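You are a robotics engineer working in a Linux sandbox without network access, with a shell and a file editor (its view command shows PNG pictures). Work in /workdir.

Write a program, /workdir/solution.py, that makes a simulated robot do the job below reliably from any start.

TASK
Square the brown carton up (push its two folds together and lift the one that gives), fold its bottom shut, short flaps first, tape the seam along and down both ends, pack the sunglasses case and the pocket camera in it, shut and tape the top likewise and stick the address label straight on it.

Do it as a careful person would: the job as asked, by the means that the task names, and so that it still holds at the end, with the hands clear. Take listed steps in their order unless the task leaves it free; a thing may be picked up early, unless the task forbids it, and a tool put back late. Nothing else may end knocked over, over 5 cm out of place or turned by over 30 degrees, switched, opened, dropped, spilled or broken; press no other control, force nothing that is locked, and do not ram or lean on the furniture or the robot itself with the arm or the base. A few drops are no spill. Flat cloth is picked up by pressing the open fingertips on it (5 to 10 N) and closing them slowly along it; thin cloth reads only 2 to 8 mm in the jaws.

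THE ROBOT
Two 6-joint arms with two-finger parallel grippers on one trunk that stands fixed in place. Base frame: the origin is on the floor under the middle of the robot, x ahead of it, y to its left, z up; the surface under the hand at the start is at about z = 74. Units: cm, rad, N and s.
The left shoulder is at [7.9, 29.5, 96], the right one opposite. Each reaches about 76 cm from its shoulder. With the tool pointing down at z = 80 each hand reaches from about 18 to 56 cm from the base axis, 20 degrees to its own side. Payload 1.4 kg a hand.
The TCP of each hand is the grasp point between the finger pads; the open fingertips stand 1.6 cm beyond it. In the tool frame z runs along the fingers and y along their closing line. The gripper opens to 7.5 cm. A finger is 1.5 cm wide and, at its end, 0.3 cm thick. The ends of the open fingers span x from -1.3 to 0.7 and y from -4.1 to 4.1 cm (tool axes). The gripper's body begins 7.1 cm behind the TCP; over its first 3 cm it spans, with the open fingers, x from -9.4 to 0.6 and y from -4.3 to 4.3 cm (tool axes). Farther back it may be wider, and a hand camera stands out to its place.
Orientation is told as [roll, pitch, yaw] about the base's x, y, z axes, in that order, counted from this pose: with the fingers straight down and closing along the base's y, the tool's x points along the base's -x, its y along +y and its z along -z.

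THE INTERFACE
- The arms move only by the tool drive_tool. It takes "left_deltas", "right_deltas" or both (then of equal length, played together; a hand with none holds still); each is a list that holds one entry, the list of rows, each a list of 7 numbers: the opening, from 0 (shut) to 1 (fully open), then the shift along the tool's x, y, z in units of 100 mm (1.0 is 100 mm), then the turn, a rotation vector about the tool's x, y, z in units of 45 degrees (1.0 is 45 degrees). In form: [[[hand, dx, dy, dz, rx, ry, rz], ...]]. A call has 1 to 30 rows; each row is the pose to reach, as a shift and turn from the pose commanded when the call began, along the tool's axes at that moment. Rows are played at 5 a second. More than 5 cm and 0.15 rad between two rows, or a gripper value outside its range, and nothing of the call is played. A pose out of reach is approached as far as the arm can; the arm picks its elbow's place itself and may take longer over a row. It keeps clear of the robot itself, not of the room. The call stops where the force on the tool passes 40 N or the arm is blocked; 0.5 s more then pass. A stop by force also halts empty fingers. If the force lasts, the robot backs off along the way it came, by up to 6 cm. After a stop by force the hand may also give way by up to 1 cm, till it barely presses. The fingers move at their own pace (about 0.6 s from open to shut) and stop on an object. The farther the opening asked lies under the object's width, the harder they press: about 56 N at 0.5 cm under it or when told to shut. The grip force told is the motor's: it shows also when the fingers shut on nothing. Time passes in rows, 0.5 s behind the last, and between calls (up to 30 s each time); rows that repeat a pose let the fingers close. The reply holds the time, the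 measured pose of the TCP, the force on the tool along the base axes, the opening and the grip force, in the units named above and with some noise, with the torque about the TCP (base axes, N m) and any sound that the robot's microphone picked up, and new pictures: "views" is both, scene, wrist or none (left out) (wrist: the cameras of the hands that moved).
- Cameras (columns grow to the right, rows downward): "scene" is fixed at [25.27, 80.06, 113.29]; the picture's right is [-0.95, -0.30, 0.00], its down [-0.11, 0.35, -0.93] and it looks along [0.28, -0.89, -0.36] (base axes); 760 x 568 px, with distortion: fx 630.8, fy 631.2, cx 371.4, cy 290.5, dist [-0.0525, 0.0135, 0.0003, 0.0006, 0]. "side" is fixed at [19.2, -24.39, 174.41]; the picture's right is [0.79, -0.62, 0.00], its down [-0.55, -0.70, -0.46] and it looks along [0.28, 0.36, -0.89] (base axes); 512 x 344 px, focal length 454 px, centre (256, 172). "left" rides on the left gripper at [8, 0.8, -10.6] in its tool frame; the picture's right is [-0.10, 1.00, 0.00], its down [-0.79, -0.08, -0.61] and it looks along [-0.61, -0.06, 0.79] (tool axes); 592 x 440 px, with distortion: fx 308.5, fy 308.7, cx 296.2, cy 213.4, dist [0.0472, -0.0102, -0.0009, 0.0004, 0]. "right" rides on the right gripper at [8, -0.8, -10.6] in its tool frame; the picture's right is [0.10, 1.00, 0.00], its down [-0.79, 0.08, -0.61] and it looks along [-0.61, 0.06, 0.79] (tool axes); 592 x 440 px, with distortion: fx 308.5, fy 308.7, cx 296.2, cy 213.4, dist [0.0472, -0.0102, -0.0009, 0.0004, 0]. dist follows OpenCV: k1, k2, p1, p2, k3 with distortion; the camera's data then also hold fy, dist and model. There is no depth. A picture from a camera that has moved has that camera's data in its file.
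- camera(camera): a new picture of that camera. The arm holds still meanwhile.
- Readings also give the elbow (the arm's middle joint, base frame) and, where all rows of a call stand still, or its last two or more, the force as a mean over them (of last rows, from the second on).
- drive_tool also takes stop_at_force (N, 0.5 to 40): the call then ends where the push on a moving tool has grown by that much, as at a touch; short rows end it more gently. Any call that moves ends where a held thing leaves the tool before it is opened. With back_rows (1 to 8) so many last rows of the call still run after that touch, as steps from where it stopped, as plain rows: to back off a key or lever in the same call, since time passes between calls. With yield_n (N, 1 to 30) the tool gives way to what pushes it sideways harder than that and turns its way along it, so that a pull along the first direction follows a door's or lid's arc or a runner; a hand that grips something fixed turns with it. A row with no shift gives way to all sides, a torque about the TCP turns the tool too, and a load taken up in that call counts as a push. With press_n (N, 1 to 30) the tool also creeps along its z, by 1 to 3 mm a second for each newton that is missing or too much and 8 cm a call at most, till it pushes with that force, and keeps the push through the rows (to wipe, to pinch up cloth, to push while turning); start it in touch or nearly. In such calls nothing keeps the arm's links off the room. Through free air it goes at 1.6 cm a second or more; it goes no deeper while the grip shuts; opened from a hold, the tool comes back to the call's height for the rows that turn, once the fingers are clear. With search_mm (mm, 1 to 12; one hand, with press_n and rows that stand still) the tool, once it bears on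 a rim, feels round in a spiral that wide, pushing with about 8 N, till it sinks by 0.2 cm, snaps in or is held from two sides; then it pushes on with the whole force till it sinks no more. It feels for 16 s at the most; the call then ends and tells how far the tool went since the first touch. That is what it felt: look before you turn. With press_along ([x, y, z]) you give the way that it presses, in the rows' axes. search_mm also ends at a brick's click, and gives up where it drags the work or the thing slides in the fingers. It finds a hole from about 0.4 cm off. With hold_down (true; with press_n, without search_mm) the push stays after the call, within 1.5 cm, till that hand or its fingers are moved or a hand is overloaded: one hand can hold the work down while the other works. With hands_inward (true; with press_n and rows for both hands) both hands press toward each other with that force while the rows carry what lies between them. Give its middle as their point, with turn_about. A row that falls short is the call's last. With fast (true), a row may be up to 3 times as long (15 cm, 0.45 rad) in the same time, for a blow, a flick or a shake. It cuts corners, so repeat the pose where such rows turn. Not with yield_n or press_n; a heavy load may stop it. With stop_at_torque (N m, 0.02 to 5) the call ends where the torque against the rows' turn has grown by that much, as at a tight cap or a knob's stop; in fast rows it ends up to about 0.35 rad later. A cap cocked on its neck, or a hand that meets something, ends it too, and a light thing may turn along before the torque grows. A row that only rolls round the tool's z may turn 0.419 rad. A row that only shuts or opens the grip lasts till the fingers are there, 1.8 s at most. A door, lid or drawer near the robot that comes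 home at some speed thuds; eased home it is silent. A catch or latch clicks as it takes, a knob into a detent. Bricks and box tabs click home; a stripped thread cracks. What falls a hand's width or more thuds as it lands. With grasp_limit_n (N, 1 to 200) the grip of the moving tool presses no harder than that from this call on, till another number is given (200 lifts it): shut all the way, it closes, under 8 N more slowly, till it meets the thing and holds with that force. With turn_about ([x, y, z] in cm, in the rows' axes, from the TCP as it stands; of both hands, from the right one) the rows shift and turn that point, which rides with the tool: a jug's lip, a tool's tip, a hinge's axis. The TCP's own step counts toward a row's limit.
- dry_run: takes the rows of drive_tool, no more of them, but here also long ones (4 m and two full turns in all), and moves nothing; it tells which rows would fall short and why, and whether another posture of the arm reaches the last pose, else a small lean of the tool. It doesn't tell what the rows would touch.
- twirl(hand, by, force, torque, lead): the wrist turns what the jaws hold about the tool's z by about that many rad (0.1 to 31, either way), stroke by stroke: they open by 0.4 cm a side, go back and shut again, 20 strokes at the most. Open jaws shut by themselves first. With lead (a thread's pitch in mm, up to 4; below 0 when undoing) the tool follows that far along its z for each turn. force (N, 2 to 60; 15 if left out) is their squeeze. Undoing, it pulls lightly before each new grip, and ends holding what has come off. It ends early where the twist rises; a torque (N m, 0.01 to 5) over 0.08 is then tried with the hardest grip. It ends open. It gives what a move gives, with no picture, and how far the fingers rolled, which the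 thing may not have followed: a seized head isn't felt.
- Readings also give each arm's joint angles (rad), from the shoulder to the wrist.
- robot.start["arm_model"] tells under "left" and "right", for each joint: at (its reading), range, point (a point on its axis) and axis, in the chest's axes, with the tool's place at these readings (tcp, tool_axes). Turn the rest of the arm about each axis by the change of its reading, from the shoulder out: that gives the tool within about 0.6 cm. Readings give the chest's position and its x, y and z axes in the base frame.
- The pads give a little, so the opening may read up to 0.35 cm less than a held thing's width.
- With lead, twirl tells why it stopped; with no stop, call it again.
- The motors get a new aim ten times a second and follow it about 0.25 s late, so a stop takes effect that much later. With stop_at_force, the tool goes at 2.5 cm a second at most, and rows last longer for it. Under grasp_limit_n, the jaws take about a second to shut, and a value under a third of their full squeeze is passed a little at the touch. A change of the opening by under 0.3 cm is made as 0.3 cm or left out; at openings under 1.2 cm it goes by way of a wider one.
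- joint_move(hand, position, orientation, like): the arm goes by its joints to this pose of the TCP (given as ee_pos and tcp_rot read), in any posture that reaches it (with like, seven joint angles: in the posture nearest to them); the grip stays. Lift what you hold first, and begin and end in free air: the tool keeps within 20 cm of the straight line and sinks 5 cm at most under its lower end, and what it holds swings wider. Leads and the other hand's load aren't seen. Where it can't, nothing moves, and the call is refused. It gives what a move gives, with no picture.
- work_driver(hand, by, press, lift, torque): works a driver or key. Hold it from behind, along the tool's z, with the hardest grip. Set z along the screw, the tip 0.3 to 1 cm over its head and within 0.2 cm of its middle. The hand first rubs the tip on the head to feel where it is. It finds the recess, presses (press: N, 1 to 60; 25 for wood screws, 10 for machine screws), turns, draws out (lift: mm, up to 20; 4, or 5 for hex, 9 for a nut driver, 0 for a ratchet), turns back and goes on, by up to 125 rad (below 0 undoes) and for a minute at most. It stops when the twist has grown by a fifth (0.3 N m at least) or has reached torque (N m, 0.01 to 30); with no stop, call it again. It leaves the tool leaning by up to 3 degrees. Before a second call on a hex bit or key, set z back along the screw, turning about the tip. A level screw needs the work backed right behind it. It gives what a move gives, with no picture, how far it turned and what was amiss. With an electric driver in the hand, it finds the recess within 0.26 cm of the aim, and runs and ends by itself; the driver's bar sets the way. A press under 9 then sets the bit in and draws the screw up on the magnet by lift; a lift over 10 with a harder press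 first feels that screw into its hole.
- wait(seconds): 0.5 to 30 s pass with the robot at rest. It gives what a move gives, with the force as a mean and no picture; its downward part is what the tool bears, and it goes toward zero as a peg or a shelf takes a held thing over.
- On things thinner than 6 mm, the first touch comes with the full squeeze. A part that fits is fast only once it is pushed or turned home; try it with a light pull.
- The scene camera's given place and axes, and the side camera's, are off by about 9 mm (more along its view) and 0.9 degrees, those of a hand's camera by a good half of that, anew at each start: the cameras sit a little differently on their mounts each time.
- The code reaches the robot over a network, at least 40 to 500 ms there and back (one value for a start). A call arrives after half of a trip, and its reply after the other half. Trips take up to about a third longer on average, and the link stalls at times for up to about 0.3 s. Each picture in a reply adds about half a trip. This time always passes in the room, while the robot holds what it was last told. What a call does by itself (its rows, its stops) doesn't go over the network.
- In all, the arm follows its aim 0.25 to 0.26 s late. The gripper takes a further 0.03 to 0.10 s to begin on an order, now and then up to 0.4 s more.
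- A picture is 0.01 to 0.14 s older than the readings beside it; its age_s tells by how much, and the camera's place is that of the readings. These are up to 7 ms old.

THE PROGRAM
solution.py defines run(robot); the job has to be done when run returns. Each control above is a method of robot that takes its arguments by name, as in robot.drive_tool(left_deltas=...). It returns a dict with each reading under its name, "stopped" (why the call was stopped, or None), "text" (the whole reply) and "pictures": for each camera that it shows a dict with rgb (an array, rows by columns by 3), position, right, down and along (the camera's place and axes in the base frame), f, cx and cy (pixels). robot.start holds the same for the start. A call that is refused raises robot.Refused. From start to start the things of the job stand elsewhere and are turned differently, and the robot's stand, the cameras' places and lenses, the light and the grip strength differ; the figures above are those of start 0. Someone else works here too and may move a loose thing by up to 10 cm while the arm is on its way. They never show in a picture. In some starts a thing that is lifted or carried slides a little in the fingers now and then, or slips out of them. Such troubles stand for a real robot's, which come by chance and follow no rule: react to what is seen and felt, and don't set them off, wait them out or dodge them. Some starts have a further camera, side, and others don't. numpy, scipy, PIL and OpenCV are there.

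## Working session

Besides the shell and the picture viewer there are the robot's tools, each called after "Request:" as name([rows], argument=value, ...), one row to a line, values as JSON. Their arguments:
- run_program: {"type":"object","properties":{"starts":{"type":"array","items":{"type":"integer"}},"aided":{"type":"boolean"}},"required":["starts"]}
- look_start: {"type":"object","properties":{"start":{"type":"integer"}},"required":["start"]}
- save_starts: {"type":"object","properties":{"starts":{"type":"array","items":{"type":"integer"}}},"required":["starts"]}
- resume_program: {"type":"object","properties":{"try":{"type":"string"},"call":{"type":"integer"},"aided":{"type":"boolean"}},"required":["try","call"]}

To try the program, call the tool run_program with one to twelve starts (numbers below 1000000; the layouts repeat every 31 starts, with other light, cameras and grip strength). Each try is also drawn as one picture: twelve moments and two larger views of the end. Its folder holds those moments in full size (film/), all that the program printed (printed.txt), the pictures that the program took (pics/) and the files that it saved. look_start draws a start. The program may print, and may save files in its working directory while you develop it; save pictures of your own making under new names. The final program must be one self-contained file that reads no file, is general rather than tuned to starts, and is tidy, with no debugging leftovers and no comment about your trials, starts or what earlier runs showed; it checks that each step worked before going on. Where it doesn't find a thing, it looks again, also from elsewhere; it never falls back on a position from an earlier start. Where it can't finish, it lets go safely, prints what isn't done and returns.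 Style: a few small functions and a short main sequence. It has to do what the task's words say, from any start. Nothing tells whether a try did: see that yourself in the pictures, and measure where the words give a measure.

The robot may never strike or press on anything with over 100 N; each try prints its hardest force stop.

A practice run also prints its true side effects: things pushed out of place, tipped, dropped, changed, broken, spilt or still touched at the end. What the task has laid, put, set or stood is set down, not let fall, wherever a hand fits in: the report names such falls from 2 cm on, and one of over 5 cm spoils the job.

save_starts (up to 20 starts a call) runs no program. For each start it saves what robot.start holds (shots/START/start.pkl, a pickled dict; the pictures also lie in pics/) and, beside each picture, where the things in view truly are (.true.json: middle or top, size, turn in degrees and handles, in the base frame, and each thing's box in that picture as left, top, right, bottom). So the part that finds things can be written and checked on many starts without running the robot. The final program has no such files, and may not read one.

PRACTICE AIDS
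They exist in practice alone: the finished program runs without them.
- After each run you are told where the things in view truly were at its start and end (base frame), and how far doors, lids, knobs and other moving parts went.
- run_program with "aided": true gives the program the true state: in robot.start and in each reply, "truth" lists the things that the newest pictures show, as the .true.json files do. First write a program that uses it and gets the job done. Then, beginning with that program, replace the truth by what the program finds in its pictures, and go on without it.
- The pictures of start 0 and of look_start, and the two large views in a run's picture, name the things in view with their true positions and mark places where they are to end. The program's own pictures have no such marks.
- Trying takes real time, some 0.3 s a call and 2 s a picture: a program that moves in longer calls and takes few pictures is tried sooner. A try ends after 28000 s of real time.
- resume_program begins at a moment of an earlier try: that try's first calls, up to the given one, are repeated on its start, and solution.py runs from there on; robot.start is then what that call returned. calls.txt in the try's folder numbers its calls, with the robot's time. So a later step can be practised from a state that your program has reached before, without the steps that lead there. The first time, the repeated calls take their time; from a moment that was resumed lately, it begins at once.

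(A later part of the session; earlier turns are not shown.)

```bash
cd /workdir && sed -n 900,1400p solution.py
```

```text
        def scene(numbers):
            return hanging_parts(label(numbers), numbers[6])
        views = take_views(self.rig, [hand])
        starts = [vec(x, y, 0, 0, 0, angle, SAG) for x, y, angle in itertools.product((0, 1.5), (0, -1.5, 1.5), (0, -12, 12))]
        numbers, (share,) = max((fit(scene, start, (0.6, 0.6, 0.4, 3, 5, 8, 6), views, (20, 14, 8, 5, 3)) for start in starts), key=lambda found: found[1][0])
        expect(share > 0.42, "the label is not in the jaws")
        return label(numbers)


def get_to_know_arms(job):
    """Find the flat carton and use it to work out the arms' errors. Tells the views that were taken of it."""
    rig = job.rig
    rig.travel({hand: above(hand, hand.way, 103) for hand in rig.hands})
    for swing in (-40, -25, -55):
        rig.travel({hand: rest_way(hand, swing) for hand in rig.hands})
        flat = search(tube_parts, level(45, 20, TABLE, 0), take_views(rig, rig.hands), 18, range(-40, 41, 5))[0]
        views = [view for hand in rig.hands for way in varied_viewpoints(job, hand, flat.at(0, -SHORT / 2), 9) for view in view_from(job, hand, way)]
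        job.carton, shares = calibrate(rig, views, flat)
        if np.median(shares) > 0.6:
            return views
    raise Trouble("the flat carton was not found")


def survey(job):
    job.edge = table_edge(get_to_know_arms(job))
    job.gun = job.find("tape gun", gun_parts, level(45, 41, GUN_HEIGHT, 0), [job.rig.left], 0.75, span=16)[0]
    job.gun_board = job.gun.moved(0.7, 0, TABLE + TRAY[2] - GUN_HEIGHT)
    job.tray = job.find("tray", tray_parts, level(48, -23, TABLE + TRAY[2], 0), [job.rig.right], 0.5, span=20, turns=range(0, 360, 10))[0]
    job.loose = on_tray(job.tray)
    job.feeder = job.loose["label"]
    job.leaflet = level(max(60, job.carton.p[0] + 15) + 5, job.carton.p[1] - SHORT / 2, TABLE, 0)
    job.spot, job.tape_spot = job.free_spot(max(36, job.edge + 8.5), 0), job.free_spot(max(38.5, job.edge + 10.5), TAPING_YAW)


# ---------------------------------------------------------------- making up the carton

def rest_way(hand, swing=-40, lean=22):
    """Where a hand waits: swung in, with its camera on the work, or swung out of the other's way."""
    azimuth = swing * hand.side
    return Way(shoulder(hand.side) + turn(Z, azimuth) @ vec(22, 0, 2 + 0.4 * lean), tool(azimuth, lean), WIDE)


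def resting(hand):
    return norm(hand.way.p - rest_way(hand).p) < 1


def above(hand, way, height):
    """A way raised to a height, and leaning out or in as far as the arm's reach needs there."""
    way = way.shifted(max(0, height - way.p[2]) * Z).pushing(ZERO)
    axis = turn(Z, hand.joints(way)[0][0]) @ -Y
    options = [(way._replace(R=turn(axis, angle) @ way.R),) for angle in sorted(range(-40, 70, 5), key=abs)]
    return easiest(options, lambda raised: hand.ease([raised]))[0]


def withdraw(job, *hands, height=103):
    job.rig.move({hand: above(hand, hand.way, height) for hand in hands}, grasp_limit_n=FULL_GRIP)
    job.rig.travel({hand: rest_way(hand) for hand in job.rig.hands if hand in hands or hand.aside})
    for hand in job.rig.hands:
        hand.aside = False


def approach(job, goals, height=103):
    """Bring hands over their goals and down to them, a resting hand making room."""
    plans = {hand: above(hand, way, height) for hand, way in goals.items()}
    for hand in job.rig.hands:
        hand.aside = hand not in goals and (hand.aside or resting(hand))
        if hand.aside:
            plans[hand] = rest_way(hand, 15)
    job.rig.travel(plans)
    job.rig.move(goals, hold=1, steer=0.8)


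def get_clear(job):
    """Take the hands off whatever they touch or pinch, and back to where they rest."""
    busy = [hand for hand in job.rig.hands if not resting(hand)]
    for hand in busy:
        hand.back_off(ZERO)
        hand.set_jaws(min(hand.opening + 2.5, WIDE))
    for hand in busy:
        if hand.p[2] < 99:
            hand.back_off(2 * Z - 2 * hand.R[:, 2])
    if busy:
        withdraw(job, *busy)


def attempt(job, step, *arguments):
    """Do a step. Where it goes wrong, get clear and begin it anew, with a new look."""
    for tries_left in (3, 2, 1, 0):
        try:
            return step(job, *arguments)
        except Trouble as trouble:
            print(f"{step.__name__}: {trouble}")
            for _ in range(2):
                with contextlib.suppress(Trouble):
                    get_clear(job)
            if not tries_left:
                raise


def fold_way(hand, flat, x, lean, out, inset=0.0, higher=0.0):
    """The jaws so far open that, with the outer fingertip on the table, the inner one is level with a fold's crease."""
    fold, height = (LONG / 2, 0.42) if hand.side > 0 else (-LONG / 2 - SHORT, 0.6 + higher)
    spread = height / (sind(lean) * cosd(out))
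    p = flat.at(x, fold + hand.side * (spread / 2 * cosd(lean) - inset), height / 2 + 0.15)
    return Way(p, flat.R @ turn(Y, -out) @ turn(X, -hand.side * lean) @ DOWN, spread - 0.6)


def fold_path(angle):
    """How far the right fingertip has gone with its fold when the carton is open by an angle."""
    return 13.3 * vec(0, 1 - cosd(angle), max(0, sind(angle) - 0.035))


def fold_ways(job, flat, higher=0.0):
    """Places on the two folds for the hands, and how easily they get there, clear of what stands beside the carton."""
    def ease(hand, way):
        high = way.shifted(flat.R @ fold_path(60)) if hand.side < 0 else way
        return hand.ease([way.shifted(0.9 * hand.side * flat.R[:, 1]), high], job.blocks())
    postures = {job.rig.left: ((19, 10), (14, 10), (19, 0)), job.rig.right: ((19, 10), (19, 0))}
    ways = {hand: easiest([(fold_way(hand, flat, 0, lean, out, higher=higher),) for lean, out in options], functools.partial(ease, hand))[0]
            for hand, options in postures.items()}
    return ways, min(itertools.starmap(ease, ways.items()))


def make_room(job):
    """Slide the flat carton, if need be, to where both hands get at its folds."""
    flat = job.carton

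    def ease(place):
        return min(fold_ways(job, place)[1], job.room_around(place.moved(y=-SHORT / 2), (HIGH / 2 + FLAP, (LONG + SHORT) / 2)) / 0.6,
                   (place.p[0] - job.edge - 6 - 17 * abs(sind(place.yaw))) / 2, (25 - abs(place.yaw)) / 10)

    def pressing(hand, x, out):
        return [fold_way(hand, place, x, 19, out, 5).shifted(0.7 * Z) for place in (flat, goal)]
    shifts = sorted(itertools.product(range(-14, 5, 2), range(-7, 8), (0, 0.5, 1)), key=lambda shift: norm(shift * vec(1, 1, flat.yaw / 4)))
    goal, = easiest([(level(*flat.p + vec(dx, dy, 0), flat.yaw * (1 - share)),) for dx, dy, share in shifts], ease)
    if ease(goal) < ease(flat) + 0.4:
        return
    paths = {hand: easiest([(pressing(hand, x, out),) for x in (0, -3) for out in (10, 0, 20, 30)], hand.ease)[0] for hand in job.rig.hands}
    approach(job, {hand: start.shifted(2.5 * Z) for hand, (start, _) in paths.items()}, 92)
    for k in (0, 1, 1):
        job.rig.move({hand: path[k].pushing(-5 * Z) for hand, path in paths.items()}, step=0.7, hold=2, steer=0.8 * k)
    job.rig.move({hand: end.shifted(2.5 * Z) for hand, (_, end) in paths.items()}, step=1.5)
    withdraw(job, *job.rig.hands)
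    job.carton = goal
    job.find_lying([2])


def meet_folds(job, higher):
    """Come down beside the folds and slide in against them. Tells the ways there, unless a finger has landed on something."""
    rig, tube = job.rig, job.carton
    across, ways = tube.R[:, 1], fold_ways(job, tube, higher)[0]
    approach(job, {hand: way.shifted(1.1 * hand.side * across + 2.5 * Z) for hand, way in ways.items()}, 92)
    for gap, inward in ((1.1, 0), (0, 4)):
        rig.move({hand: way.shifted(gap * hand.side * across).pushing(-4 * Z - inward * hand.side * across) for hand, way in ways.items()}, step=0.5, hold=2)
    apart = norm(rig.left.p - rig.right.p) - norm(ways[rig.left].p - ways[rig.right].p)
    if abs(apart) < 1.5 and all(hand.p[2] < way.p[2] + 0.55 for hand, way in ways.items()):
        return [way._replace(p=hand.p) for hand, way in ways.items()]


def open_fold(job, low, fold, force):
    """Push the folds together and lift the right one. If it does not give, lower it again. Tells whether the finger slid off."""
    rig, left, right = job.rig, job.rig.left, job.rig.right

    def push(angle, newtons):
        """Tells how much nearer the fingertips are than on the flat carton."""
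        top = fold.shifted(job.carton.R @ fold_path(angle))
        line = newtons * unit(top.p - low.p)
        rig.move({left: low.pushing(line * (1, 1, 0) - 4 * Z), right: top.pushing(-line)}, step=0.7, hold=1)
        return norm(low.p - fold.p) - norm(left.p - right.p)
    for angle, newtons, least, most in [(0, 9, -1, 2.5), (10, 14, -1, 3), (10, force, -1, 4), (20, force, -1, 4), (28, 19, -1, 4), (40, 11, 1.5, 4), (52, 7, 2, 7)]:
        nearer = push(angle, newtons)
        if nearer < least:
            push(10, 3)
        if not least < nearer < most:
            break
    right.back_off(-(0.5 + 0.5 * (right.p[2] - TABLE)) * job.carton.R[:, 1])
    return nearer >= most


def foot_way(job, tube, lean):
    """The left fingertips at the foot of the left wall, leaning away from it, and how easily they get there."""
    def ease(way):
        return job.rig.left.ease([way, way.shifted(lean / 25 * tube.R[:, 1])], job.blocks())
    way, = easiest([(Way(tube.at(0, LONG / 2 + 0.4, 0.4), tube.R @ turn(Y, -out) @ turn(X, -lean) @ DOWN, 0),) for out in (10, 0, 20)], ease)
    return way, ease(way)


def corner_way(tube, angle, spread=4.5):
    """The right jaws astride the opened carton's upper right edge."""
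    lean = np.interp(angle, (20, 60), (19, 31))
    corner = vec(0, -LONG / 2 - BOARD - SHORT * cosd(angle), 2 * BOARD + SHORT * sind(angle))
    lower_tip = corner + spread * sind(lean) * vec(0, np.tan(np.radians(min(lean, 90 - angle))), -1)
    return Way(tube.at(*lower_tip + spread / 2 * turn(X, lean) @ Y), tube.R @ turn(Y, -12) @ turn(X, lean) @ DOWN, spread)


def crease_walls(job):
    """Slide the opened carton away from the tape gun and bend its walls past square, so that they spring back to it."""
    rig, left, right, tube = job.rig, job.rig.left, job.rig.right, job.carton
    across, sliding_at = tube.R[:, 1], max(55, job.opened + 8)

    def ease(slide):
        return min(foot_way(job, tube.moved(y=-slide), 48)[1], right.ease([corner_way(tube.moved(y=-slide), angle) for angle in (90, 110, 135)]))

    def squeeze(angle, slide, lean):
        foot, corner = foot_way(job, tube.moved(y=-slide), lean)[0], corner_way(tube.moved(y=-slide), angle)
        diagonal = tube.R @ vec(0, LONG + SHORT * cosd(angle), -SHORT * sind(angle))
        push = diagonal * min(5 + 3 * (angle - job.opened), 50) / (LONG * SHORT * sind(angle))
        return {left: foot.pushing(-push * (1, 1, 0)), right: corner.pushing(push)}
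    slide, = easiest([(slide,) for slide in range(13)], ease)
    lean = 19 if slide else 48
    start = {hand: way.pushing(ZERO).shifted(1.5 * hand.side * across) for hand, way in squeeze(job.opened, 0, lean).items()}
    approach(job, {hand: way.shifted(3 * Z) for hand, way in start.items()}, 96)
    rig.move({left: start[left], right: start[right].shifted(0.5 * Z)}, step=1)
    steps = [(angle, 0, lean) for angle in np.arange(job.opened, sliding_at, 10)] + [(sliding_at, slide * k / 3, lean) for k in (1, 2, 3)]
    for step in steps + [(angle, slide, 48) for angle in np.linspace(sliding_at, 104, 6)]:
        rig.settle(squeeze(*step), within=0.8, tries=2, firmly=True, step=1)
    job.carton, left.bias, right.bias = tube.moved(y=-slide), ZERO, ZERO
    right.move(right.way.pushing(2 * across - 12 * Z), hold=1)
    left.move(above(left, foot_way(job, job.carton, 25)[0].shifted(10 * across), TABLE + 15))
    right.move(*(corner_way(job.carton, angle).pushing(-10 * Z) for angle in (120, 135)), step=0.7)
    rig.call("wait", seconds=20)
    right.move(*(corner_way(job.carton, angle).pushing(-force * Z) for angle, force in ((115, 3), (95, 0))), step=1)


def square_up(job):
    angles, higher = (2, 14, 28, 42, 58, 74, 90), 0.0
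    job.find_lying(angles)
    for force in (23, 25, 27, 29, 30, 30):
        if job.opened > 8:
            crease_walls(job)
        else:
            make_room(job)
            if ways := meet_folds(job, higher):
                higher += -0.1 if open_fold(job, *ways, force) else 0.06
        job.rig.move({hand: hand.way.pushing(ZERO).shifted(4 * Z + hand.side * job.carton.R[:, 1]) for hand in job.rig.hands}, step=1)
        withdraw(job, *job.rig.hands)
        job.opened = 90
        job.find_lying(angles)
        if job.opened > 80:
            return
    raise Trouble("the carton did not open")


def flap_grip(spot, lean, along=0.0, tilt=90.0):
    """The far long flap of an upright carton (tilt 90), or the upper one of a lying carton (0), in the jaws."""
    R = spot.R @ turn(Y, tilt - 90)
    return Way(spot.p + R @ vec(SHORT / 2 + BOARD / 2, along, HIGH / 2 + FLAP - 3), R @ tool(90, lean))


def stand_up(job, spot, foot):
    """Take the lying carton by its upper flap and stand it on a spot. foot: its lower end's length."""
    hand, tube = job.rig.right, job.find_lying([job.opened], foot)
    middle = tube.moved(0, -SHORT * cosd(job.opened), SHORT * (sind(job.opened) - 0.5) + BOARD)

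    def path(lean, along, first):
        ways = [flap_grip(middle, lean, along, 0)._replace(R=flap_grip(middle, lean, along, first).R)]
        for tilt in np.linspace(first, 90, 5):
            share = (tilt - first) / (90 - first)
            x, y, _ = middle.p + share * (spot.p - middle.p)
            z = TABLE + (HIGH / 2 + foot) * sind(tilt) + (SHORT / 2 + BOARD) * cosd(tilt) + 2 * min(1, 4 * share)
            ways.append(flap_grip(level(x, y, z, tube.yaw + share * (spot.yaw - tube.yaw)), lean, along, tilt))
        ways[1] = ways[1]._replace(p=ways[0].p + 3.5 * Z)
        return [ways[0].shifted(-5 * ways[0].R[:, 2])] + ways
    options = [(lean, along, first) for first in (15, 25, 35) for lean in (40, 30, 50, 60) for along in (0, -3, 3)]
    before, start, lifted, *ways = path(*easiest(options, lambda *option: hand.ease(path(*option))))
    approach(job, {hand: before.jaws(5.5)})
    hand.move(start, step=2, hold=1)
    hand.move(start.jaws(1.8), lifted.jaws(0), step=1, hold=3, grasp_limit_n=25)
    expect(hand.holds(BOARD, 0.25), "the flap is not in the jaws")
    hand.move(*ways, step=2.5, hold=1, steer=0.8)
    hand.move(ways[-1].shifted(-2.3 * Z), step=1, hold=1)
    hand.set_jaws(3)
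    hand.move(hand.way.shifted(-5 * hand.way.R[:, 2]))
    withdraw(job, hand)
    job.carton = spot.moved(z=foot + HIGH)
    job.find_upright()


def bend_short_flap(job, end):
    """Pinch a short flap and bend it in between the long ones, which keeps the carton square."""
    box = job.find_upright()

    def way(angle, reach, lean, out):
        hinge = box.at(0, end * LONG / 2)
        return Way(hinge + box.R @ turn(X, end * angle) @ vec(-1.5, 0, reach), box.R @ turn(X, end * lean) @ tool(0, out))

    def path(out):
        bends = [(angle, 4.5, angle) for angle in (27, 39, 50, 62, 35)]
        return [way(*place, out) for place in ((0, 10, 22), (0, 4.5, 15), (12, 4.5, 15), *bends, (33, 11, 33))]
    options = [(hand, out) for out in (28, 20, 36, 10) for hand in job.rig.hands[::-end]]
    hand, out = easiest(options, lambda hand, out: hand.ease(path(out), job.blocks()))
    over, down, pinch, *bend, back, free = path(out)
    approach(job, {hand: over.jaws(4.5)})
    hand.move(down, step=2, hold=1)
    hand.move(pinch.jaws(0), hold=3, grasp_limit_n=20)
    expect(hand.holds(0.5, 0.4), "the flap is not in the jaws")
    hand.move(*bend, hold=1)
    hand.move(back)
    hand.set_jaws(3)
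    hand.move(free)
    withdraw(job, hand)
    job.flaps[int(end < 0)] = 28


def on_flap(hinge, inward, angle, reach, force, gap=0.6):
    """The point on the outer face of a flap that is folded by an angle, and a push against it there."""
    along, outward = cosd(angle) * Z + sind(angle) * inward, sind(angle) * Z - cosd(angle) * inward
    return hinge + reach * along + gap * outward, -force * outward


def fold_short_flaps(job):
    job.find_upright()
    for end, angle in zip((1, -1), job.flaps):
        if angle < 15:
            bend_short_flap(job, end)
    rig, box = job.rig, job.find_upright()

    def ways(angle, reach, force, gap=0.6, lean=None):
        plans = {}
        for hand in rig.hands:
            p, push = on_flap(box.at(0, hand.side * LONG / 2), -hand.side * box.R[:, 1], angle, reach, force, gap)
            plans[hand] = Way(p, box.R @ tool(-90 * hand.side, lean or 48 - angle / 10), 4.5, push)
        return plans
    approach(job, ways(10, 5.5, 0, 3.5))
    for angle in range(20, 131, 10):
        rig.move(ways(angle, np.interp(angle, (40, 100), (5.5, 4.8)), np.interp(angle, (25, 60, 130), (0, 2.5, 3.5))), step=1, steer=0.5, firmly=True)
    rig.move(ways(140, 4.8, 6), step=1)
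    rig.call("wait", seconds=30)
    for plans in (ways(100, 4.8, 0, lean=34), ways(45, 4.8, 0, 2, 34), ways(10, 9, 0, 2, 34)):
        rig.move(plans, step=1.5)
    withdraw(job, *rig.hands)
    job.flaps[:2] = 86
    job.find_upright()
    expect(job.flaps[:2].min() > 70, "the short flaps did not stay down")


def drag_to(job, spot, near_enough=1.5):
    """Slide the open carton to a spot by one of its long flaps."""
    hand, box = job.rig.right, job.find_upright()
    goal = spot.moved(z=box.p[2] - TABLE)
    if box.near(goal, near_enough, 7):
        return

    def path(back, lean):
        start, end = (flap_grip(frame.moved(-back, 0, -HIGH / 2), lean, -2) for frame in (box, goal))
        return [start.shifted(5 * Z), start, end.shifted(0.2 * Z), end.shifted(5 * Z)]
    options = itertools.product((0, SHORT + BOARD), (35, 45, 55, 25, 15))
    over, start, end, free = path(*easiest(options, lambda *option: hand.ease(path(*option))))
    approach(job, {hand: over.jaws(5)})
    hand.move(start, step=2, hold=1)
    hand.set_jaws(0, grasp_limit_n=20)
    expect(hand.holds(0.5, 0.4), "the flap is not in the jaws")
    hand.move(end, step=2, hold=1)
    hand.set_jaws(3.5)
    hand.move(free)
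    withdraw(job, hand)
    job.carton = goal
    expect(job.find_upright().near(goal, 3, 10), "the carton did not get to its place")


def seam_gapes(view, box):
    """Whether the carton's dark inside shows between the long flaps."""
    light = sample(view.light, view.project(np.array([box.at(x, y) for x in np.arange(-3.5, 3.6, 0.25) for y in np.arange(-2, 6.1, 0.5)])))
    return np.mean(light < np.percentile(light, 70) - 1) > 0.07


def look_along_seam(job):
    """From the seam's line, the right hand sees best where it runs and how the long flaps stand. Tells the view."""
    hand, box = job.rig.right, job.carton
    hand.aside = False
    job.rig.travel({hand: above(hand, Way(box.at(0, -12, 16), box.R @ tool(90, 30), WIDE), 0)})
    view, = take_views(job.rig, [hand])
    angles, slack = ((5, 52), CARTON_SLACK) if seam_gapes(view, box) else ((90,), (4, 1, 1, 1, 1))
    shapes = [(0, 88, 88, *pair) for pair in itertools.product(angles, repeat=2)]
    box, shape, share = locate(carton_parts, box, [view], 4, (-8, -4, 0, 4, 8), shapes, slack)
    expect(share > 0.45, "the carton is not where it stood")
    job.carton, job.flaps[2:] = box, shape[3:]
    return view


def fold_long_flaps(job):
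    rig, box = job.rig, job.find_upright()
    axes = {rig.left: box.R @ tool(0, 50), rig.right: box.R @ tool(125, 50, -20)}

    def ways(angle, reach, force, gap=0.6):
        plans = {}
        for hand in rig.hands:
            hinge = box.at(-hand.side * SHORT / 2, hand.side * np.interp(angle, (68, 92), (0, 1.5)), BOARD / 2)
            p, push = on_flap(hinge, hand.side * box.R[:, 0], angle, reach, force, gap)
            plans[hand] = Way(p, axes[hand], 0, push)
        return plans
    approach(job, ways(0, 5.5, 0, 3.5))
    for angle in range(0, 85, 7):
        rig.settle(ways(angle, 5.5, 0.28 * min(angle, 11 + 0.28 * angle)), within=0.3, tries=4, firmly=True, step=1)
    rig.move(ways(92, 5.5, 11), step=1)
    rig.call("wait", seconds=30)
    for plans in (ways(70, 5.5, 2), ways(50, 6, 0, 1), ways(40, 8, 0, 3)):
        rig.move(plans, step=1.5)
    withdraw(job, *rig.hands)
    job.flaps[2:] = 53
    job.find_upright()
    look_along_seam(job)
    expect(job.flaps[2:].min() > 36, "the long flaps sprang open again")


def on_short_wall(hand, middle, R, force=0.0, gap=0.0):
    inward = -hand.side * middle.R[:, 1]
    return Way(middle.p - (LONG / 2 + BOARD + gap) * inward, R, 0, force * inward)


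def carry_between(job, places, axes, force):
    """Clamp the carton's short walls between two fingertips and take the point midway through the places."""
    rig, gap = job.rig, 0.0

    def held(k, **options):
        return {hand: on_short_wall(hand, places[k], axes[hand][k], **options) for hand in rig.hands}
    approach(job, held(0, gap=2.8))
    for _ in range(2):
        rig.move(held(0, force=force, gap=gap), step=1, hold=2)
        gap += (norm(rig.left.p - rig.right.p) - norm(rig.left.way.p - rig.right.way.p)) / 2
    expect(abs(gap - 0.4) < 1.2, "the carton is not between the fingertips")
    for k in range(1, len(places)):
        rig.move(held(k, force=force, gap=gap), step=1.2, hold=1, steer=0.4)
    rig.move(held(-1, gap=2.8), step=1)
    withdraw(job, *rig.hands)


def slide_carton(job, spot):
    """Slide the shut carton to a spot, between both hands."""
    start = job.find_upright().moved(z=-HIGH / 2)
    places = [level(x, y, start.p[2], yaw) for x, y, yaw in np.linspace((*start.p[:2], start.yaw), (*spot.p[:2], spot.yaw), 5)]

    def ease(hand, R):
        return min(hand.ease([on_short_wall(hand, place, R, gap=gap) for gap in (1.5, 2.8)], [(place, CARTON)]) for place in places[::4])
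    axes = {hand: [max((tool(-azimuth * hand.side, lean, roll) for azimuth in (60, 75, 90, 105) for lean in (35, 45, 55) for roll in range(-90, 91, 30)),
                       key=lambda R: ease(hand, R))] * len(places) for hand in job.rig.hands}
    carry_between(job, places, axes, 3)
    job.carton = places[-1].moved(z=HIGH / 2)
    expect(job.find_upright().near(places[-1], 5, 12), "the carton did not get to its place")


def lay_on_side(job):
    """Lift the carton by its near side, so that it swings over, and lay it down with its open end toward the robot."""
    start, hands = job.find_upright().moved(-4.5, 0, -HIGH / 2 - 1), job.rig.hands
    shares, heights = (0, 0.2, 0.45, 0.75, 1, 1, 1), TABLE + vec(start.p[2] - TABLE, 13.5, 16, 18, 18.5, 14.5, 11.6)

    def plan(dx, dy):
        end = job.spot.at(dx, dy)
        places = [level(*(start.p + share * (end - start.p))[:2], z, (1 - share) * start.yaw) for share, z in zip(shares, heights)]

        def rolled(hand, lean):
            return [turn(Y, 60 * share - lean) @ turn(X, -45 * hand.side) @ DOWN for share in shares]

        def ease(hand, axes):
            return hand.ease([on_short_wall(hand, place, R, gap=2.8) for place, R in zip(places, axes)], job.blocks())
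        axes = {hand: easiest([(rolled(hand, lean),) for lean in (50, 60, 40, 68)], lambda axes: ease(hand, axes))[0] for hand in hands}
        return places, axes, min(ease(hand, axes[hand]) for hand in hands)
    places, axes, _ = easiest((plan(dx, dy) for dy in (3, 0, 7, 11) for dx in (7, 4, 1)), lambda places, axes, ease: ease)
    carry_between(job, places, axes, 7)
    job.carton, job.flaps = level(*(places[-1].p + X)[:2], TABLE, 0), np.zeros(4)
    job.find_lying([90], 0.5)


# ---------------------------------------------------------------- the tape gun

GUN_AXES = DOWN @ turn(Z, 180)    # in the hand that tapes with it
ROLLER_IN_HAND = GUN_AXES.T @ (ROLLER - HANDLE)
ON_TOP, ON_WALL = -6.5 * Z, 5.5 * Y    # the roller's push


def handle_grip(gun, lean=None):
    """The grip for taping, or with a lean the one turned the other way round, for shifting the gun."""
    R = gun.R @ (GUN_AXES if lean is None else tool(0, lean))
    return Way(gun.at(*HANDLE) + R @ FINGERTIP, R, 0)


def grip_gun(job, grip):
    hand = job.rig.left
    approach(job, {hand: grip.shifted(7 * Z).jaws(5.5)}, 98)
    job.last_look(hand, "tape gun", job.gun)
    hand.move(grip.jaws(5.5), step=2, hold=1)
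    expect(norm(hand.miss()) < 1.2, "the fingers did not get round the tape gun's handle")
    hand.set_jaws(0, grasp_limit_n=FULL_GRIP)
    expect(hand.holds(2.2, 0.4), "the tape gun is not in the jaws")
    hand.work_with(load=GUN_WEIGHT, load_at=grip.R.T @ (job.gun.at(1.2) - grip.p) + FINGERTIP)


def release_gun(job, grip):
    hand = job.rig.left
    hand.settle(grip.shifted(0.8 * Z).pushing(-0.5 * Z))
    hand.work_with()
    hand.move(grip, step=1, hold=1)
    hand.set_jaws(5.5)
    hand.move(hand.way.shifted(7 * Z))
    withdraw(job, hand)


def shift_gun(job, goal):
    hand, gun = job.rig.left, job.gun
    lean, = easiest([(10,), (20,), (30,), (40,)], lambda lean: hand.ease([handle_grip(gun, lean), handle_grip(goal, lean)]))
    grip_gun(job, handle_grip(gun, lean))
```

```bash
cd /workdir && sed -n 1400,1720p solution.py
```

```text
    grip_gun(job, handle_grip(gun, lean))
    hand.move(*(handle_grip(place, lean).shifted(1.2 * Z) for place in (gun, goal)), step=2)
    job.gun = goal
    release_gun(job, handle_grip(goal, lean))
    expect(job.find_gun().near(goal, 2.5, 10), "the tape gun did not get to its place")


def turn_gun(job):
    """Turn the gun on its board so that the hand can take it for taping."""
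    def place(angle, nearer):
        R = turn(Z, angle)
        return Frame(vec(*job.gun_board.at(3.4 - nearer, 1)[:2], GUN_HEIGHT) - R @ ROLL, R)
    options = itertools.product((-55, -62, -70), (6, 9, 12, 3))
    gun = job.find_gun()
    job.gun_home = job.gun_home or gun
    shift_gun(job, place(*easiest(options, lambda *option: job.rig.left.ease([handle_grip(place(*option))]))))


def return_gun(job):
    job.find_gun()
    shift_gun(job, job.gun_home)


def gun_way(box, along, height, slope, push=ZERO):
    """The roller's middle over the seam, with the handle leading at a slope. Heights count from the shut flaps."""
    forward, up = vec(0, -cosd(slope), -sind(slope)), vec(0, -sind(slope), cosd(slope))
    R = box.R @ np.column_stack([forward, up, -X]) @ GUN_AXES
    return Way(box.at(0, along, height + 0.45), R, 0, box.R @ push)


def gun_ready(box):
    return gun_way(box, 14, 7, 38)


@contextlib.contextmanager
def holding_gun(job):
    """The left hand has the gun ready beyond the carton, and lays it back whatever happens."""
    hand, grip = job.rig.left, handle_grip(job.find_gun())
    grip_gun(job, grip)
    try:
        hand.move(grip.shifted(10 * Z), step=2)
        hand.work_with(ROLLER_IN_HAND, hand.load, hand.load_at)
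        job.rig.travel({hand: gun_ready(job.carton.moved(-8))})
        yield
    finally:
        if hand.holds(2.2, 0.8):
            beside = gun_ready(job.carton.moved(-8))
            hand.back_off((beside.p - hand.p) * Z)
            hand.move(beside)
            hand.work_with(FINGERTIP, hand.load, hand.load_at)
            job.rig.travel({hand: grip.shifted(10 * Z)})
            release_gun(job, grip)
        hand.work_with()


def line_up(job):
    """See where the seam runs, and how far the gun has sagged sideways in the jaws."""
    def gun(numbers):
        return Frame(hand.tcp, hand.R @ GUN_AXES).child(nudge(numbers)).moved(*-HANDLE)
    hand = job.rig.left
    hand.settle(gun_ready(job.carton))
    view = look_along_seam(job)
    numbers, (share,) = fit(lambda numbers: tape_parts(gun(numbers)), vec(0, -1, 0, 0, 2, 0), (0.5, 0.5, 0.5, 1, 3, 1), [view], (16, 12, 8, 5, 3))
    expect(share > 0.4, "the tape gun has slid in the jaws")
    sag = (gun(numbers).at(*ROLLER) - hand.p) @ hand.R[:, 2]
    hand.work_with(hand.point + sag * Z, hand.load, hand.load_at)


def roll(hand, box, along, height, slope, push=ZERO):
    """Move the roller, and tell how far along the seam and how high it has got."""
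    hand.move(gun_way(box, along, height, slope, push), step=1.2, hold=1, steer=0.5)
    return box.local(hand.p)[1:] - (0, 0.45)


def roll_up_wall(hand, box):
    """Start a strip on the near wall and carry it over the edge. Tells where on the top it has got to, and whether it stuck."""
    wall = -LONG / 2 - BOARD - ROLLER_RADIUS
    hand.move(gun_way(box, 0, 4, 60), gun_way(box, wall - 2, 3.5, 80))
    hand.settle(gun_way(box, wall - 2, -4.5, 80))
    hand.rig.heard = ""
    for height in (-4.5, -4.5, -2.5):
        wall, _ = roll(hand, box, wall, height, 80, ON_WALL)
    stuck = hand.rig.has_heard("rip")
    roll(hand, box, wall, -1, 80, 0.8 * ON_WALL)
    roll(hand, box, wall, 2.4, 80)
    hand.settle(gun_way(box, wall + 2.2, 2.4, 77))
    return wall + 2.2, stuck


def roll_along_top(hand, box, start, slope):
    """Lay tape from a start, over the far edge and down that wall. Tells whether it was heard to come off the roll all the way."""
    _, top = roll(hand, box, start, ROLLER_RADIUS + (slope - 45) / 60, slope, ON_TOP)    # the gun hangs lower as it gets steeper
    expect(-1.2 < top - ROLLER_RADIUS < 2.5, "the roller did not land on the flaps")
    stuck = []
    for along in np.linspace(start, 7, int((7 - start) / 2.7) + 1)[1:]:
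        _, last = roll(hand, box, along, top, np.interp(along, (start, 7), (slope, 40)), ON_TOP)
        stuck.append(hand.rig.has_heard("rip"))
    for along in range(8, 16):
        wall, height = roll(hand, box, along, top, 38, ON_TOP)
        if height < last - 0.6:
            return roll_down_and_cut(hand, box, wall, last - ROLLER_RADIUS) and all(stuck)
    raise Trouble("the tape gun did not find the carton's far edge")


def roll_down_and_cut(hand, box, wall, top):
    roll(hand, box, wall + 0.3, top - 1.2, 33)
    wall, _ = roll(hand, box, wall, top - 1.5, 30, -0.8 * ON_WALL)
    hand.rig.heard = ""
    for down in (3, 4.8):
        wall, _ = roll(hand, box, wall, top - down, 30, -ON_WALL)
    stuck = hand.rig.has_heard("rip")
    for slope in (30, 40, 48, 54, 60):
        roll(hand, box, wall, top - 4.8, slope, -0.35 * ON_WALL)
        if hand.rig.has_heard("snap"):
            break
    hand.move(gun_way(box, wall + 2.5, top - 4, 45), gun_way(box, wall + 2.5, 9, 45), step=2)
    return stuck


def pin_carton(job, way, stages):
    """Bring the right fingertips down on the carton, by stages of a height and a push."""
    hand = job.rig.right
    hand.settle(way.shifted((stages[0][0] + 3) * Z), tries=2)
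    for height, force in stages:
        hand.move(way.shifted(height * Z).pushing(-force * Z), step=1.2, hold=1, steer=0.7)
        expect(norm(hand.miss(firmly=True)) < 3, "the fingertips slid off the flaps")


def tack_flaps(job):
    """Hold both long flaps shut at the near end, a finger on each, and tape their far half."""
    hand, box = job.rig.left, job.carton
    spread = np.clip(SHORT * (1 - sind(job.flaps[2:].min())) + 2, 5.6, WIDE)
    pin_carton(job, Way(box.at(0, -6.5, 0.45), box.R @ tool(90, 45), spread), ((3, 1), (2, 4), (1, 8), (0.3, 13), (0, 17)))
    hand.settle(gun_way(box, -1, 3, 45))
    roll_along_top(hand, box, -1, 45)
    hand.other.back_off(7 * Z)


def lay_strip(job):
    """Pin the carton down beside the seam and lay one strip from wall to wall."""
    hand, box = job.rig.left, job.carton
    ways = [(Way(box.at(5.5, 0, 0.45), box.R @ tool(*posture), 0),) for posture in ((122, 60, -28), (120, 52, -35), (135, 65, -8))]
    pin, = easiest(ways, lambda way: hand.other.ease([way.shifted(-Z)], job.blocks()))
    pin_carton(job, pin, ((0, 5), (0, 13), (0, 20)))
    start, stuck = roll_up_wall(hand, box)
    stuck &= roll_along_top(hand, box, start, 75)
    hand.other.back_off(2 * Z - 3 * pin.R[:, 2])
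    withdraw(job, hand.other)
    expect(stuck, "the tape did not stick all the way")


def tape_seam(job):
    job.find_upright()
    with holding_gun(job):
        line_up(job)
        if not job.is_shut():
            tack_flaps(job)
            line_up(job)
            expect(job.is_shut(), "the tape did not hold the flaps")
        lay_strip(job)
    job.flaps[:] = 90
    job.find_upright()
    look_along_seam(job)
    withdraw(job, job.rig.right)
    expect(job.is_shut(), "the tape did not hold the flaps")


# ---------------------------------------------------------------- packing

PACKING_TILT = -13    # lifts the hand's camera clear of the short flap
GRIP_HEIGHT = 0.9    # of the fingertips over the item's underside


def item_grip(job, name, item, blocks):
    """A deep, square grip across an item, near to the hand's tilt in the carton, and how easily the hand gets there."""
    hand = job.rig.right

    def way(flip, lean, sideways, along, higher):
        R = item.R @ turn(Y, sideways) @ tool(flip, lean)
        height = GRIP_HEIGHT + higher - SIZES[name][2] / 2 + abs(sideways) / 25
        return Way(item.at(0, -along * sind(flip) * SIZES[name][1], height) + abs(sideways) / 50 * R[:, 2], R, WIDE)

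    def ease(flip, lean, sideways, along, higher):
        grip = way(flip, lean, sideways, along, higher)
        reach = hand.joints(grip.shifted(3 * Z))[1] / 3
        if reach < 0:
            return reach - 10
        balls = hand.balls(grip)
        room = clearance(np.vstack([balls + (0, 0, up, 0) for up in (0.3, 2, 4, 6)]), blocks)
        return min(reach, room / 0.5, 1.5 - abs(sideways) / 16 - higher)
    options = itertools.product((90, -90), (PACKING_TILT, -5, 3), (0, -8, 8, -16, 16), (0.1, 0.22, 0), (0, 0.4))
    option = easiest(sorted(options, key=lambda option: 2 * option[1] + abs(option[2])), ease)
    return way(*option), ease(*option)


def handy_place(job, name, blocks):
    """The nearest place that an item can be slid to, and gripped at."""
    item, half = job.loose[name], SIZES[name] / 2 - 0.5
    rim = np.vstack([beads(item.at(x, -half[1]), item.at(x, half[1]), 0.5, 6) for x in (-half[0], half[0])])

    def overhang(shift):
        return max(abs(job.tray.local(item.p + shift)[:2]) - TRAY[:2]) if item.p[2] - half[2] > TRAY_TOP else -10

    def ease(shift):
        room = min(clearance(rim + np.r_[share * shift, 0], blocks) for share in (0.3, 0.6, 1))
        if room < min(1, clearance(rim, blocks)) or overhang(shift) > max(-2, overhang(ZERO)):
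            return -100
        return item_grip(job, name, Frame(item.p + shift, item.R), blocks)[1] / (1 if shift.any() else 0.6)
    shifts = [item.R @ (x, y, 0) for x, y in itertools.product(np.arange(-15, 16, 2.5), (0, -3, 3, -6, 6, -9, 9))]
    return Frame(item.p + easiest([(shift,) for shift in sorted(shifts, key=norm)], ease)[0], item.R)


def slide_item(job, name, place, blocks):
    """Press the fingertips on an item and draw it along, as far as they stay on it."""
    hand, item = job.rig.right, job.loose[name]
    points = np.linspace(item.p, place.p, int(norm(place.p - item.p) / 3) + 2) + SIZES[name][2] / 2 * Z

    def path(aside, roll):
        tools = [tool(heading(item.p - shoulder(hand.side)) + aside, lean, roll) for lean in range(10, 56, 5)]
        ways = [easiest([(Way(p, R, 0),) for R in tools], lambda way: hand.ease([way.shifted(-Z)], blocks))[0] for p in points]
        return [ways[0].shifted(-back * ways[0].R[:, 2]) for back in (8, 2)] + ways
    over, near, *ways = path(*easiest(itertools.product((0, 15, -15, 30, -30), (0, -90, 90)), lambda *option: hand.ease(path(*option), blocks)))
    approach(job, {hand: over}, 98)
    hand.settle(near)
    for way in [ways[0].pushing(-9 * Z), *(way.pushing(3 * unit(place.p - item.p) - 9 * Z) for way in ways[1:])]:
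        hand.move(way, step=1, hold=1)
        if norm(hand.miss(firmly=True)) > 2:
            break
    hand.back_off(5 * Z - 3 * hand.R[:, 2])
    withdraw(job, hand)


def with_flaps_up(box):
    return box.moved(z=(FLAP - HIGH) / 2), CARTON + (1, 1, FLAP / 2 + 0.5)


def in_carton(box, x, height, lean, grip=0.0):
    """The fingertips over the carton's floor, with the wrist leaning back from the far wall."""
    return Way(box.at(x, 2, BOARD + height - HIGH), box.R @ turn(Y, -lean) @ tool(-90, PACKING_TILT), grip)


def packing_spot(job):
    """The free place nearest to the work spot where the right hand gets at the items and fits down into the carton."""
    hand = job.rig.right
    grips = [item_grip(job, name, handy_place(job, name, blocks), blocks)[0]
             for name, blocks in (("case", job.blocks("case")), ("camera", job.blocks("case", "camera")))]

    def ease(spot):
        if not job.is_free(spot, 4.5, 1.5):
            return -100
        box = spot.moved(z=HIGH + BOARD)
        ways = [in_carton(box, *way) for way in ((0.5, 1.5, 9), (0.5, 8, 8), (3.3, 1, 15), (5, 5.5, 18), (-1.2, 2.5, 6))]
        return min(*(hand.joints(way)[1] / 4 for way in ways), *(max(0.7, clearance(hand.balls(grip), [with_flaps_up(box)]) / 0.5) for grip in grips))
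    shifts = sorted(itertools.product((2, 0, -2, -4, -6), range(10, -12, -2), (25, 35, 45, 55)), key=lambda shift: norm((shift - vec(0, 0, 35)) / (1, 1, 4)))
    spot, = easiest([(level(*job.spot.at(dx, dy), yaw),) for dx, dy, yaw in shifts], ease)
    return spot


def grip_item(job, name):
    """Take an item in the jaws, first sliding it to where it can be gripped. Tells the grip."""
    hand, blocks = job.rig.right, [*job.blocks(name), with_flaps_up(job.carton)]
    for slides_left in (3, 2, 1, 0):
        item, place = job.find_loose(name), handy_place(job, name, blocks)
        if place.near(item, 1, 1) or not slides_left:
            break
        slide_item(job, name, place, blocks)
        job.loose[name] = place
    grip, ease = item_grip(job, name, item, blocks)
    expect(ease > -0.5, f"the hand does not get at the {name}")
    approach(job, {hand: above(hand, grip, grip.p[2] + 8)}, 98)
    grip = grip.shifted(job.last_look(hand, name, item).p - item.p)
    hand.settle(grip.shifted(3.5 * Z))
    hand.move(grip, step=1.5, hold=1)
    expect(norm(hand.miss()) < 1.2, f"the fingers did not get round the {name}")
    hand.set_jaws(0, grasp_limit_n=30)
    expect(hand.holds(SIZES[name][0], 0.6), f"the {name} is not in the jaws")
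    return grip.jaws(0)


def way_into_carton(hand, box):
    return [*(above(hand, in_carton(box, 0.5, 10, 8), TABLE + HIGH + up) for up in (FLAP + 7, 4)), in_carton(box, 0.7, 8, 8)]


def lower_item(job, name, x, lean):
    """Bring an item down to the carton's floor, holding it so lightly at the end that it lies down level."""
    hand, (over, *ways) = job.rig.right, way_into_carton(job.rig.right, job.carton)
    job.rig.travel({hand: over})
    hand.settle(over)
    for way, squeeze in zip(ways + [in_carton(job.carton, x, GRIP_HEIGHT + up, lean) for up in (4.4, 1.4, 0.2)], (30, 30, 30, 30, 7)):
        hand.move(way, step=1.2, hold=2, steer=0.3, grasp_limit_n=squeeze)
        expect(hand.miss()[2] > -2.2, f"the {name} did not go down into the carton")


def leave_carton(job):
    hand = job.rig.right
    hand.move(*(way.jaws(None) for way in way_into_carton(hand, job.carton)[::-1] if way.p[2] > hand.p[2] - 1), step=2)


def lay_back(job, grip):
    hand = job.rig.right
    job.rig.travel({hand: above(hand, grip, 98)})
    hand.move(above(hand, grip, grip.p[2] + 8), grip.shifted(3 * Z), grip, step=2, hold=1)


def fallen(job, name, grip):
    """Where to look for an item that has slipped out of the jaws."""
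    hand = job.rig.right
    floor = TRAY_TOP if (abs(job.tray.local(hand.p)) < TRAY)[:2].all() else TABLE
    return level(*hand.p[:2], floor + SIZES[name][2] / 2, job.loose[name].yaw + heading(hand.R[:, 1]) - heading(grip.R[:, 1]))


def pack(job, name, x, lean):
    """Set an item down on the carton's floor. If it does not get there, lay it back."""
    hand, box = job.rig.right, job.find_upright()
    grip = grip_item(job, name)
    try:
        hand.move(grip.shifted(3 * Z), above(hand, grip, grip.p[2] + 8), above(hand, grip, 98), step=2.5)
        lower_item(job, name, x, lean)
    except Trouble:
        over_carton = (abs(box.local(hand.p)) < CARTON)[:2].all()
        if hand.holds(SIZES[name][0], 1):
```

```bash
cd /workdir && sed -n 1720,1994p solution.py
```

```text
        if hand.holds(SIZES[name][0], 1):
            if over_carton:
                leave_carton(job)
            lay_back(job, grip)
            raise
        if not over_carton:
            job.loose[name] = fallen(job, name, grip)
            raise
    hand.set_jaws(SIZES[name][0] + 0.7)
    del job.loose[name]
    hand.move(in_carton(box, x, max(5.5, hand.p[2] - TABLE), lean, None), step=2)
    hand.set_jaws(2, grasp_limit_n=FULL_GRIP)
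    leave_carton(job)
    withdraw(job, hand)


def pack_case(job):
    if "case" in job.loose:
        pack(job, "case", 0.5, 10)


def draw_case_aside(job):
    """Draw the case to the near wall, to make room for the camera."""
    hand, box = job.rig.right, job.find_upright()
    over, *ways = way_into_carton(hand, box)
    approach(job, {hand: over}, 98)
    places = ((1.5, 5.5, 10), (4.8, 5.5, 20), (4.8, 2.5, 20), (-1.2, 2.5, 6), (-0.5, 5.5, 6))
    hand.move(*ways, *(in_carton(box, *place) for place in places), step=1.2)
    leave_carton(job)
    withdraw(job, hand)


def pack_camera(job):
    if "camera" in job.loose:
        draw_case_aside(job)
        pack(job, "camera", 3.3, 17)


# ---------------------------------------------------------------- the label

OFF_SEAM = 2.3    # from the seam to the label's middle


class Pinch(NamedTuple):
    """How the jaws hold the label's end: turned from end-on toward a side, and sloping along it and across it."""
    turned: float
    roll: float
    pitch: float
    twist: float

    @property
    def point(self):
        return vec(-4.4 - 0.55 * sind(self.turned) ** 2, -2 * sind(self.turned), 0)

    def way(self, label):
        return Way(label.at(*self.point) + 0.1 * Z, label.R @ turn(Y, self.pitch) @ tool(self.turned, 90 - self.twist, self.roll), 0)

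    def reaching(self, label):
        """The open jaws before the label, and round its end."""
        way = self.way(label).shifted(-0.3 * Z).jaws(3.2)
        return way.shifted(-3.5 * way.R[:, 2] * (1, 1, 0)), way

    def hanging(self, way):
        """The label as it hangs from the jaws."""
        R = way.R @ tool(self.turned, 90, self.roll).T
        return Frame(way.p + R @ (BENDS_AT * X - self.point), R @ turn(Y, SAG)).moved(-BENDS_AT)

    def resting_on(self, label):
        """The shut jaws, as high as their slope lifts the end of a label that lies flat."""
        way = self.way(label)
        held = self.hanging(way)
        return way.shifted((label.p[2] - min(held.at(BENDS_AT, y)[2] for y in (-LABEL_WIDTH / 2, LABEL_WIDTH / 2))) * Z)


def pinches_in_reach(job, label):
    """The hands and pinches that get at the label on its feeder, those first that bend it least, and how easily they do."""
    def ease(hand, pinch):
        before, way = pinch.reaching(label)
        reach = min(hand.joints(w)[1] for w in (before, way, way.shifted(3 * Z))) / 6
        return min(reach, clearance(hand.balls(way), job.blocks("label")) / 0.3, clearance(hand.balls(before), [DECK, TABLE_TOP]))

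    def awkwardness(option):
        hand, pinch = option
        return np.degrees(np.arccos(abs(pinch.way(label).R[2, 1]))) + abs(pinch.turned) / 2 + 20 * (hand.side > 0)
    pinches = itertools.starmap(Pinch, itertools.product(np.linspace(-105, 105, 29), (-90, 90), (15, 25), (0, 8, 16)))
    options = [(*option, ease(*option)) for option in sorted(itertools.product(job.rig.hands, pinches), key=awkwardness)]
    enough = min(0.5, max(option[2] for option in options))
    return [option for option in options if option[2] >= enough]


def label_plan(pinches, label, box):
    """The hand and pinch to take the label with, its goal on the carton, the pinch there, and how easy all that is."""
    carton = [(box.moved(z=-HIGH / 2 - 0.3), CARTON)]

    @functools.cache
    def laying(hand, turned, roll):
        def ease(goal, pinch):
            way = pinch.resting_on(goal)
            return min(hand.joints(way.shifted(8 * Z))[1] / 8, hand.ease([way], carton) / 0.7, 1.5 - pinch.twist / 40)
        goals = [Frame(box.at(x, 0, 0.45), box.R @ turn(Z, -90 * hand.side)) for x in (OFF_SEAM, -OFF_SEAM)]
        option = easiest([(goal, Pinch(turned, roll, pitch, twist)) for twist in (0, 10, 20, 30) for pitch in (25, 35, 15) for goal in goals], ease)
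        return *option, ease(*option)

    def ease(hand, pinch, at_feeder):
        arm = np.vstack([part(way) for way in pinch.reaching(label) for part in (hand.balls, hand.forearm)])
        return min(at_feeder, clearance(arm, carton) / 1.5, laying(hand, *pinch[:2])[2])
    hand, pinch, at_feeder = easiest(pinches, ease)
    return hand, pinch, *laying(hand, *pinch[:2])[:2], ease(hand, pinch, at_feeder)


def make_way_for_label(job):
    """Slide the carton aside if it stands in the way of the arm that has to fetch the label."""
    box, pinches = job.find_upright(), pinches_in_reach(job, job.feeder)

    def ease(place):
        if place is not box and not (job.is_free(place.moved(z=TABLE - place.p[2]), 10, 2.5) and place.p[0] < job.leaflet.p[0] - 18):
            return -100
        return label_plan(pinches, job.feeder, place)[-1] / (0.6 if place is box else 1)
    shifts = sorted(itertools.product((0, 3, 6, 9), range(0, 25, 4), (0, 20, 40)), key=lambda shift: norm(vec(*shift) / (1, 1, 4)))
    place, = easiest([(box,)] + [(Frame(box.p + (dx, dy, 0), box.R).turned(angle),) for dx, dy, angle in shifts[1:]], ease)
    if place is not box:
        slide_carton(job, place)


def take_label(job, hand, pinch, label):
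    before, way = pinch.reaching(label)
    approach(job, {hand: before}, 96)
    hand.settle(before)
    hand.move(way, step=1, hold=1, steer=0.5)
    shut = pinch.resting_on(label)
    hand.move(shut.jaws(0), step=0.5, hold=4, grasp_limit_n=20)
    hand.move(shut.shifted(3 * Z), above(hand, shut, 99), step=1.5)


def facing_way(hand, thing, clear_of):
    """A pose whose camera looks at a flat thing as squarely as the arm allows."""
    way = functools.partial(viewing_way, thing.p)

    def ease(*option):
        return min(hand.ease([way(*option)]), gap_between(hand.balls(way(*option)), clear_of) / 5, way(*option).p[2] - 96)
    options = itertools.product(range(0, 360, 20), (30, 42, 54), (36, 30))
    return way(*easiest(sorted(options, key=lambda option: tool(*option[:2])[:, 2] @ thing.R[:, 2]), ease))


def lay_label(job, hand, pinch, goal):
    """Line the hanging label up by the other hand's camera, set its far end down, and lower the rest."""
    hover = pinch.way(goal)
    hover = hover.shifted((goal.p[2] + 3 - corners_of(label_parts(pinch.hanging(hover)))[:, 2].min()) * Z)
    job.rig.travel({hand: above(hand, hover, 99)})
    hand.settle(hover)
    job.rig.travel({hand.other: facing_way(hand.other, pinch.hanging(hover), hand.balls(hover))})
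    label = job.find_hanging_label(hand.other, pinch.hanging(hover))
    straighten = turn(Z, goal.yaw - heading(label.R @ turn(Y, -SAG) @ X))    # it lies down in line with the end that is held
    from_bend = straighten @ (hover.p - label.at(BENDS_AT)) + LABEL_WIDTH / 2 * abs(label.R[2, 1]) * Z
    ways = [Way(goal.at(LABEL_LENGTH / 2) + (BENDS_AT - LABEL_LENGTH / 2) * goal.R @ turn(Y, slope) @ X + from_bend, straighten @ hover.R)
            for slope in np.linspace(pinch.pitch + SAG, 1, 5)]
    hand.settle(ways[0].shifted(2 * Z))
    job.label = goal
    for way in ways:
        hand.move(way, step=1, hold=1, steer=0.5)


def dab(hand, way):
    hand.move(way.shifted(2 * Z), hold=1, steer=0.8)
    hand.move(way.pushing(-7 * Z), step=1, hold=3)


def dabbing_ways(hand, point):
    outward = heading(point - shoulder(hand.side))
    return [(hand, Way(point, tool(outward + aside, lean), 0)) for lean in (20, 35, 50) for aside in (0, 30, -30, 60, -60)]


def let_go_of_label(job, holder, goal):
    """Pin the label's far end with the other hand, and take the jaws off it."""
    point = goal.at(3.8) + 2 * holder.way.R[:, 2] @ goal.R[:, 1] * goal.R[:, 1]
    leaving = holder.way.shifted(-3 * unit(holder.way.R[:, 2] * (1, 1, 0))).jaws(1.2)
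    away = [(above(holder, leaving.shifted(-share * (4 * leaving.R[:, 2] + 5 * goal.R[:, 0])), 97),) for share in (1, 0.5, 0)]

    def ease(hand, way):
        return min(gap_between(hand.balls(way), holder.balls(holder.way)) / 3, hand.ease([way, way.shifted(4 * Z)]))
    hand, way = easiest(dabbing_ways(holder.other, point), ease)
    job.rig.travel({hand: above(hand, way.shifted(-8 * way.R[:, 2]), 96)})
    dab(hand, way)
    holder.set_jaws(1.2)
    holder.move(leaving, step=0.7, hold=1)
    holder.move(*easiest(away, lambda way: holder.ease([way])))
    job.rig.travel({holder: rest_way(holder, 15)})
    holder.aside = True
    hand.move(way.shifted(2 * Z))
    withdraw(job, hand)


def place_label(job):
    if job.label is None:
        label, box = job.find_loose("label"), job.find_upright()
        hand, taking, goal, laying, _ = label_plan(pinches_in_reach(job, label), label, box)
        take_label(job, hand, taking, label)
        lay_label(job, hand, laying, goal)
        let_go_of_label(job, hand, goal)


def press_label(job):
    """Press the label on all over, and see that it sits straight."""
    points = [job.label.at(along, across) for along, across in itertools.product((3.8, 0, -3.8), (-2.2, 2.2))]
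    options = [option for hand in job.rig.hands for option in dabbing_ways(hand, job.label.p)]
    hand, way = easiest(sorted(options, key=lambda option: option[1].R[2, 2].round(2)),
                        lambda hand, way: hand.ease([way._replace(p=point + 2 * Z) for point in points]))
    approach(job, {hand: way._replace(p=points[0] + 2 * Z)}, 96)
    for point in points:
        dab(hand, way._replace(p=point))
        hand.move(way._replace(p=point + 2 * Z))
    withdraw(job, hand)
    box = job.find_upright()
    job.label = job.find("label", label_parts, job.label, job.rig.hands, span=4)[0]
    expect(abs(wrap(job.label.yaw - box.yaw, 90)) < 10 and norm(job.label.p - box.p) < 5, "the label does not sit straight on the carton")


# ---------------------------------------------------------------- the job

def open_carton(job):
    attempt(job, survey)
    attempt(job, square_up)


def fold_flaps(job):
    attempt(job, fold_short_flaps)
    attempt(job, drag_to, job.tape_spot)
    attempt(job, fold_long_flaps)


def shut_bottom(job):
    attempt(job, stand_up, job.spot, FLAP)
    fold_flaps(job)


def tape_bottom(job):
    attempt(job, turn_gun)
    attempt(job, tape_seam)


def fill_carton(job):
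    attempt(job, slide_carton, job.spot.moved(4, 2))
    attempt(job, lay_on_side)
    attempt(job, stand_up, job.spot, 0.5)
    attempt(job, drag_to, packing_spot(job))
    attempt(job, pack_case)
    attempt(job, pack_camera)


def shut_top(job):
    attempt(job, drag_to, job.spot, 3)
    fold_flaps(job)


def tape_top(job):
    attempt(job, tape_seam)
    attempt(job, return_gun)


def stick_label(job):
    attempt(job, make_way_for_label)
    attempt(job, place_label)
    attempt(job, press_label)


def run(robot):
    job = Job(robot)
    stages = [open_carton, shut_bottom, tape_bottom, fill_carton, shut_top, tape_top, stick_label]
    for k, stage in enumerate(stages):
        try:
            stage(job)
        except Trouble:
            print("Not done:", ", ".join(left.__name__.replace("_", " ") for left in stages[k:]))
            return
    print("The carton is packed, taped and labelled.")
```

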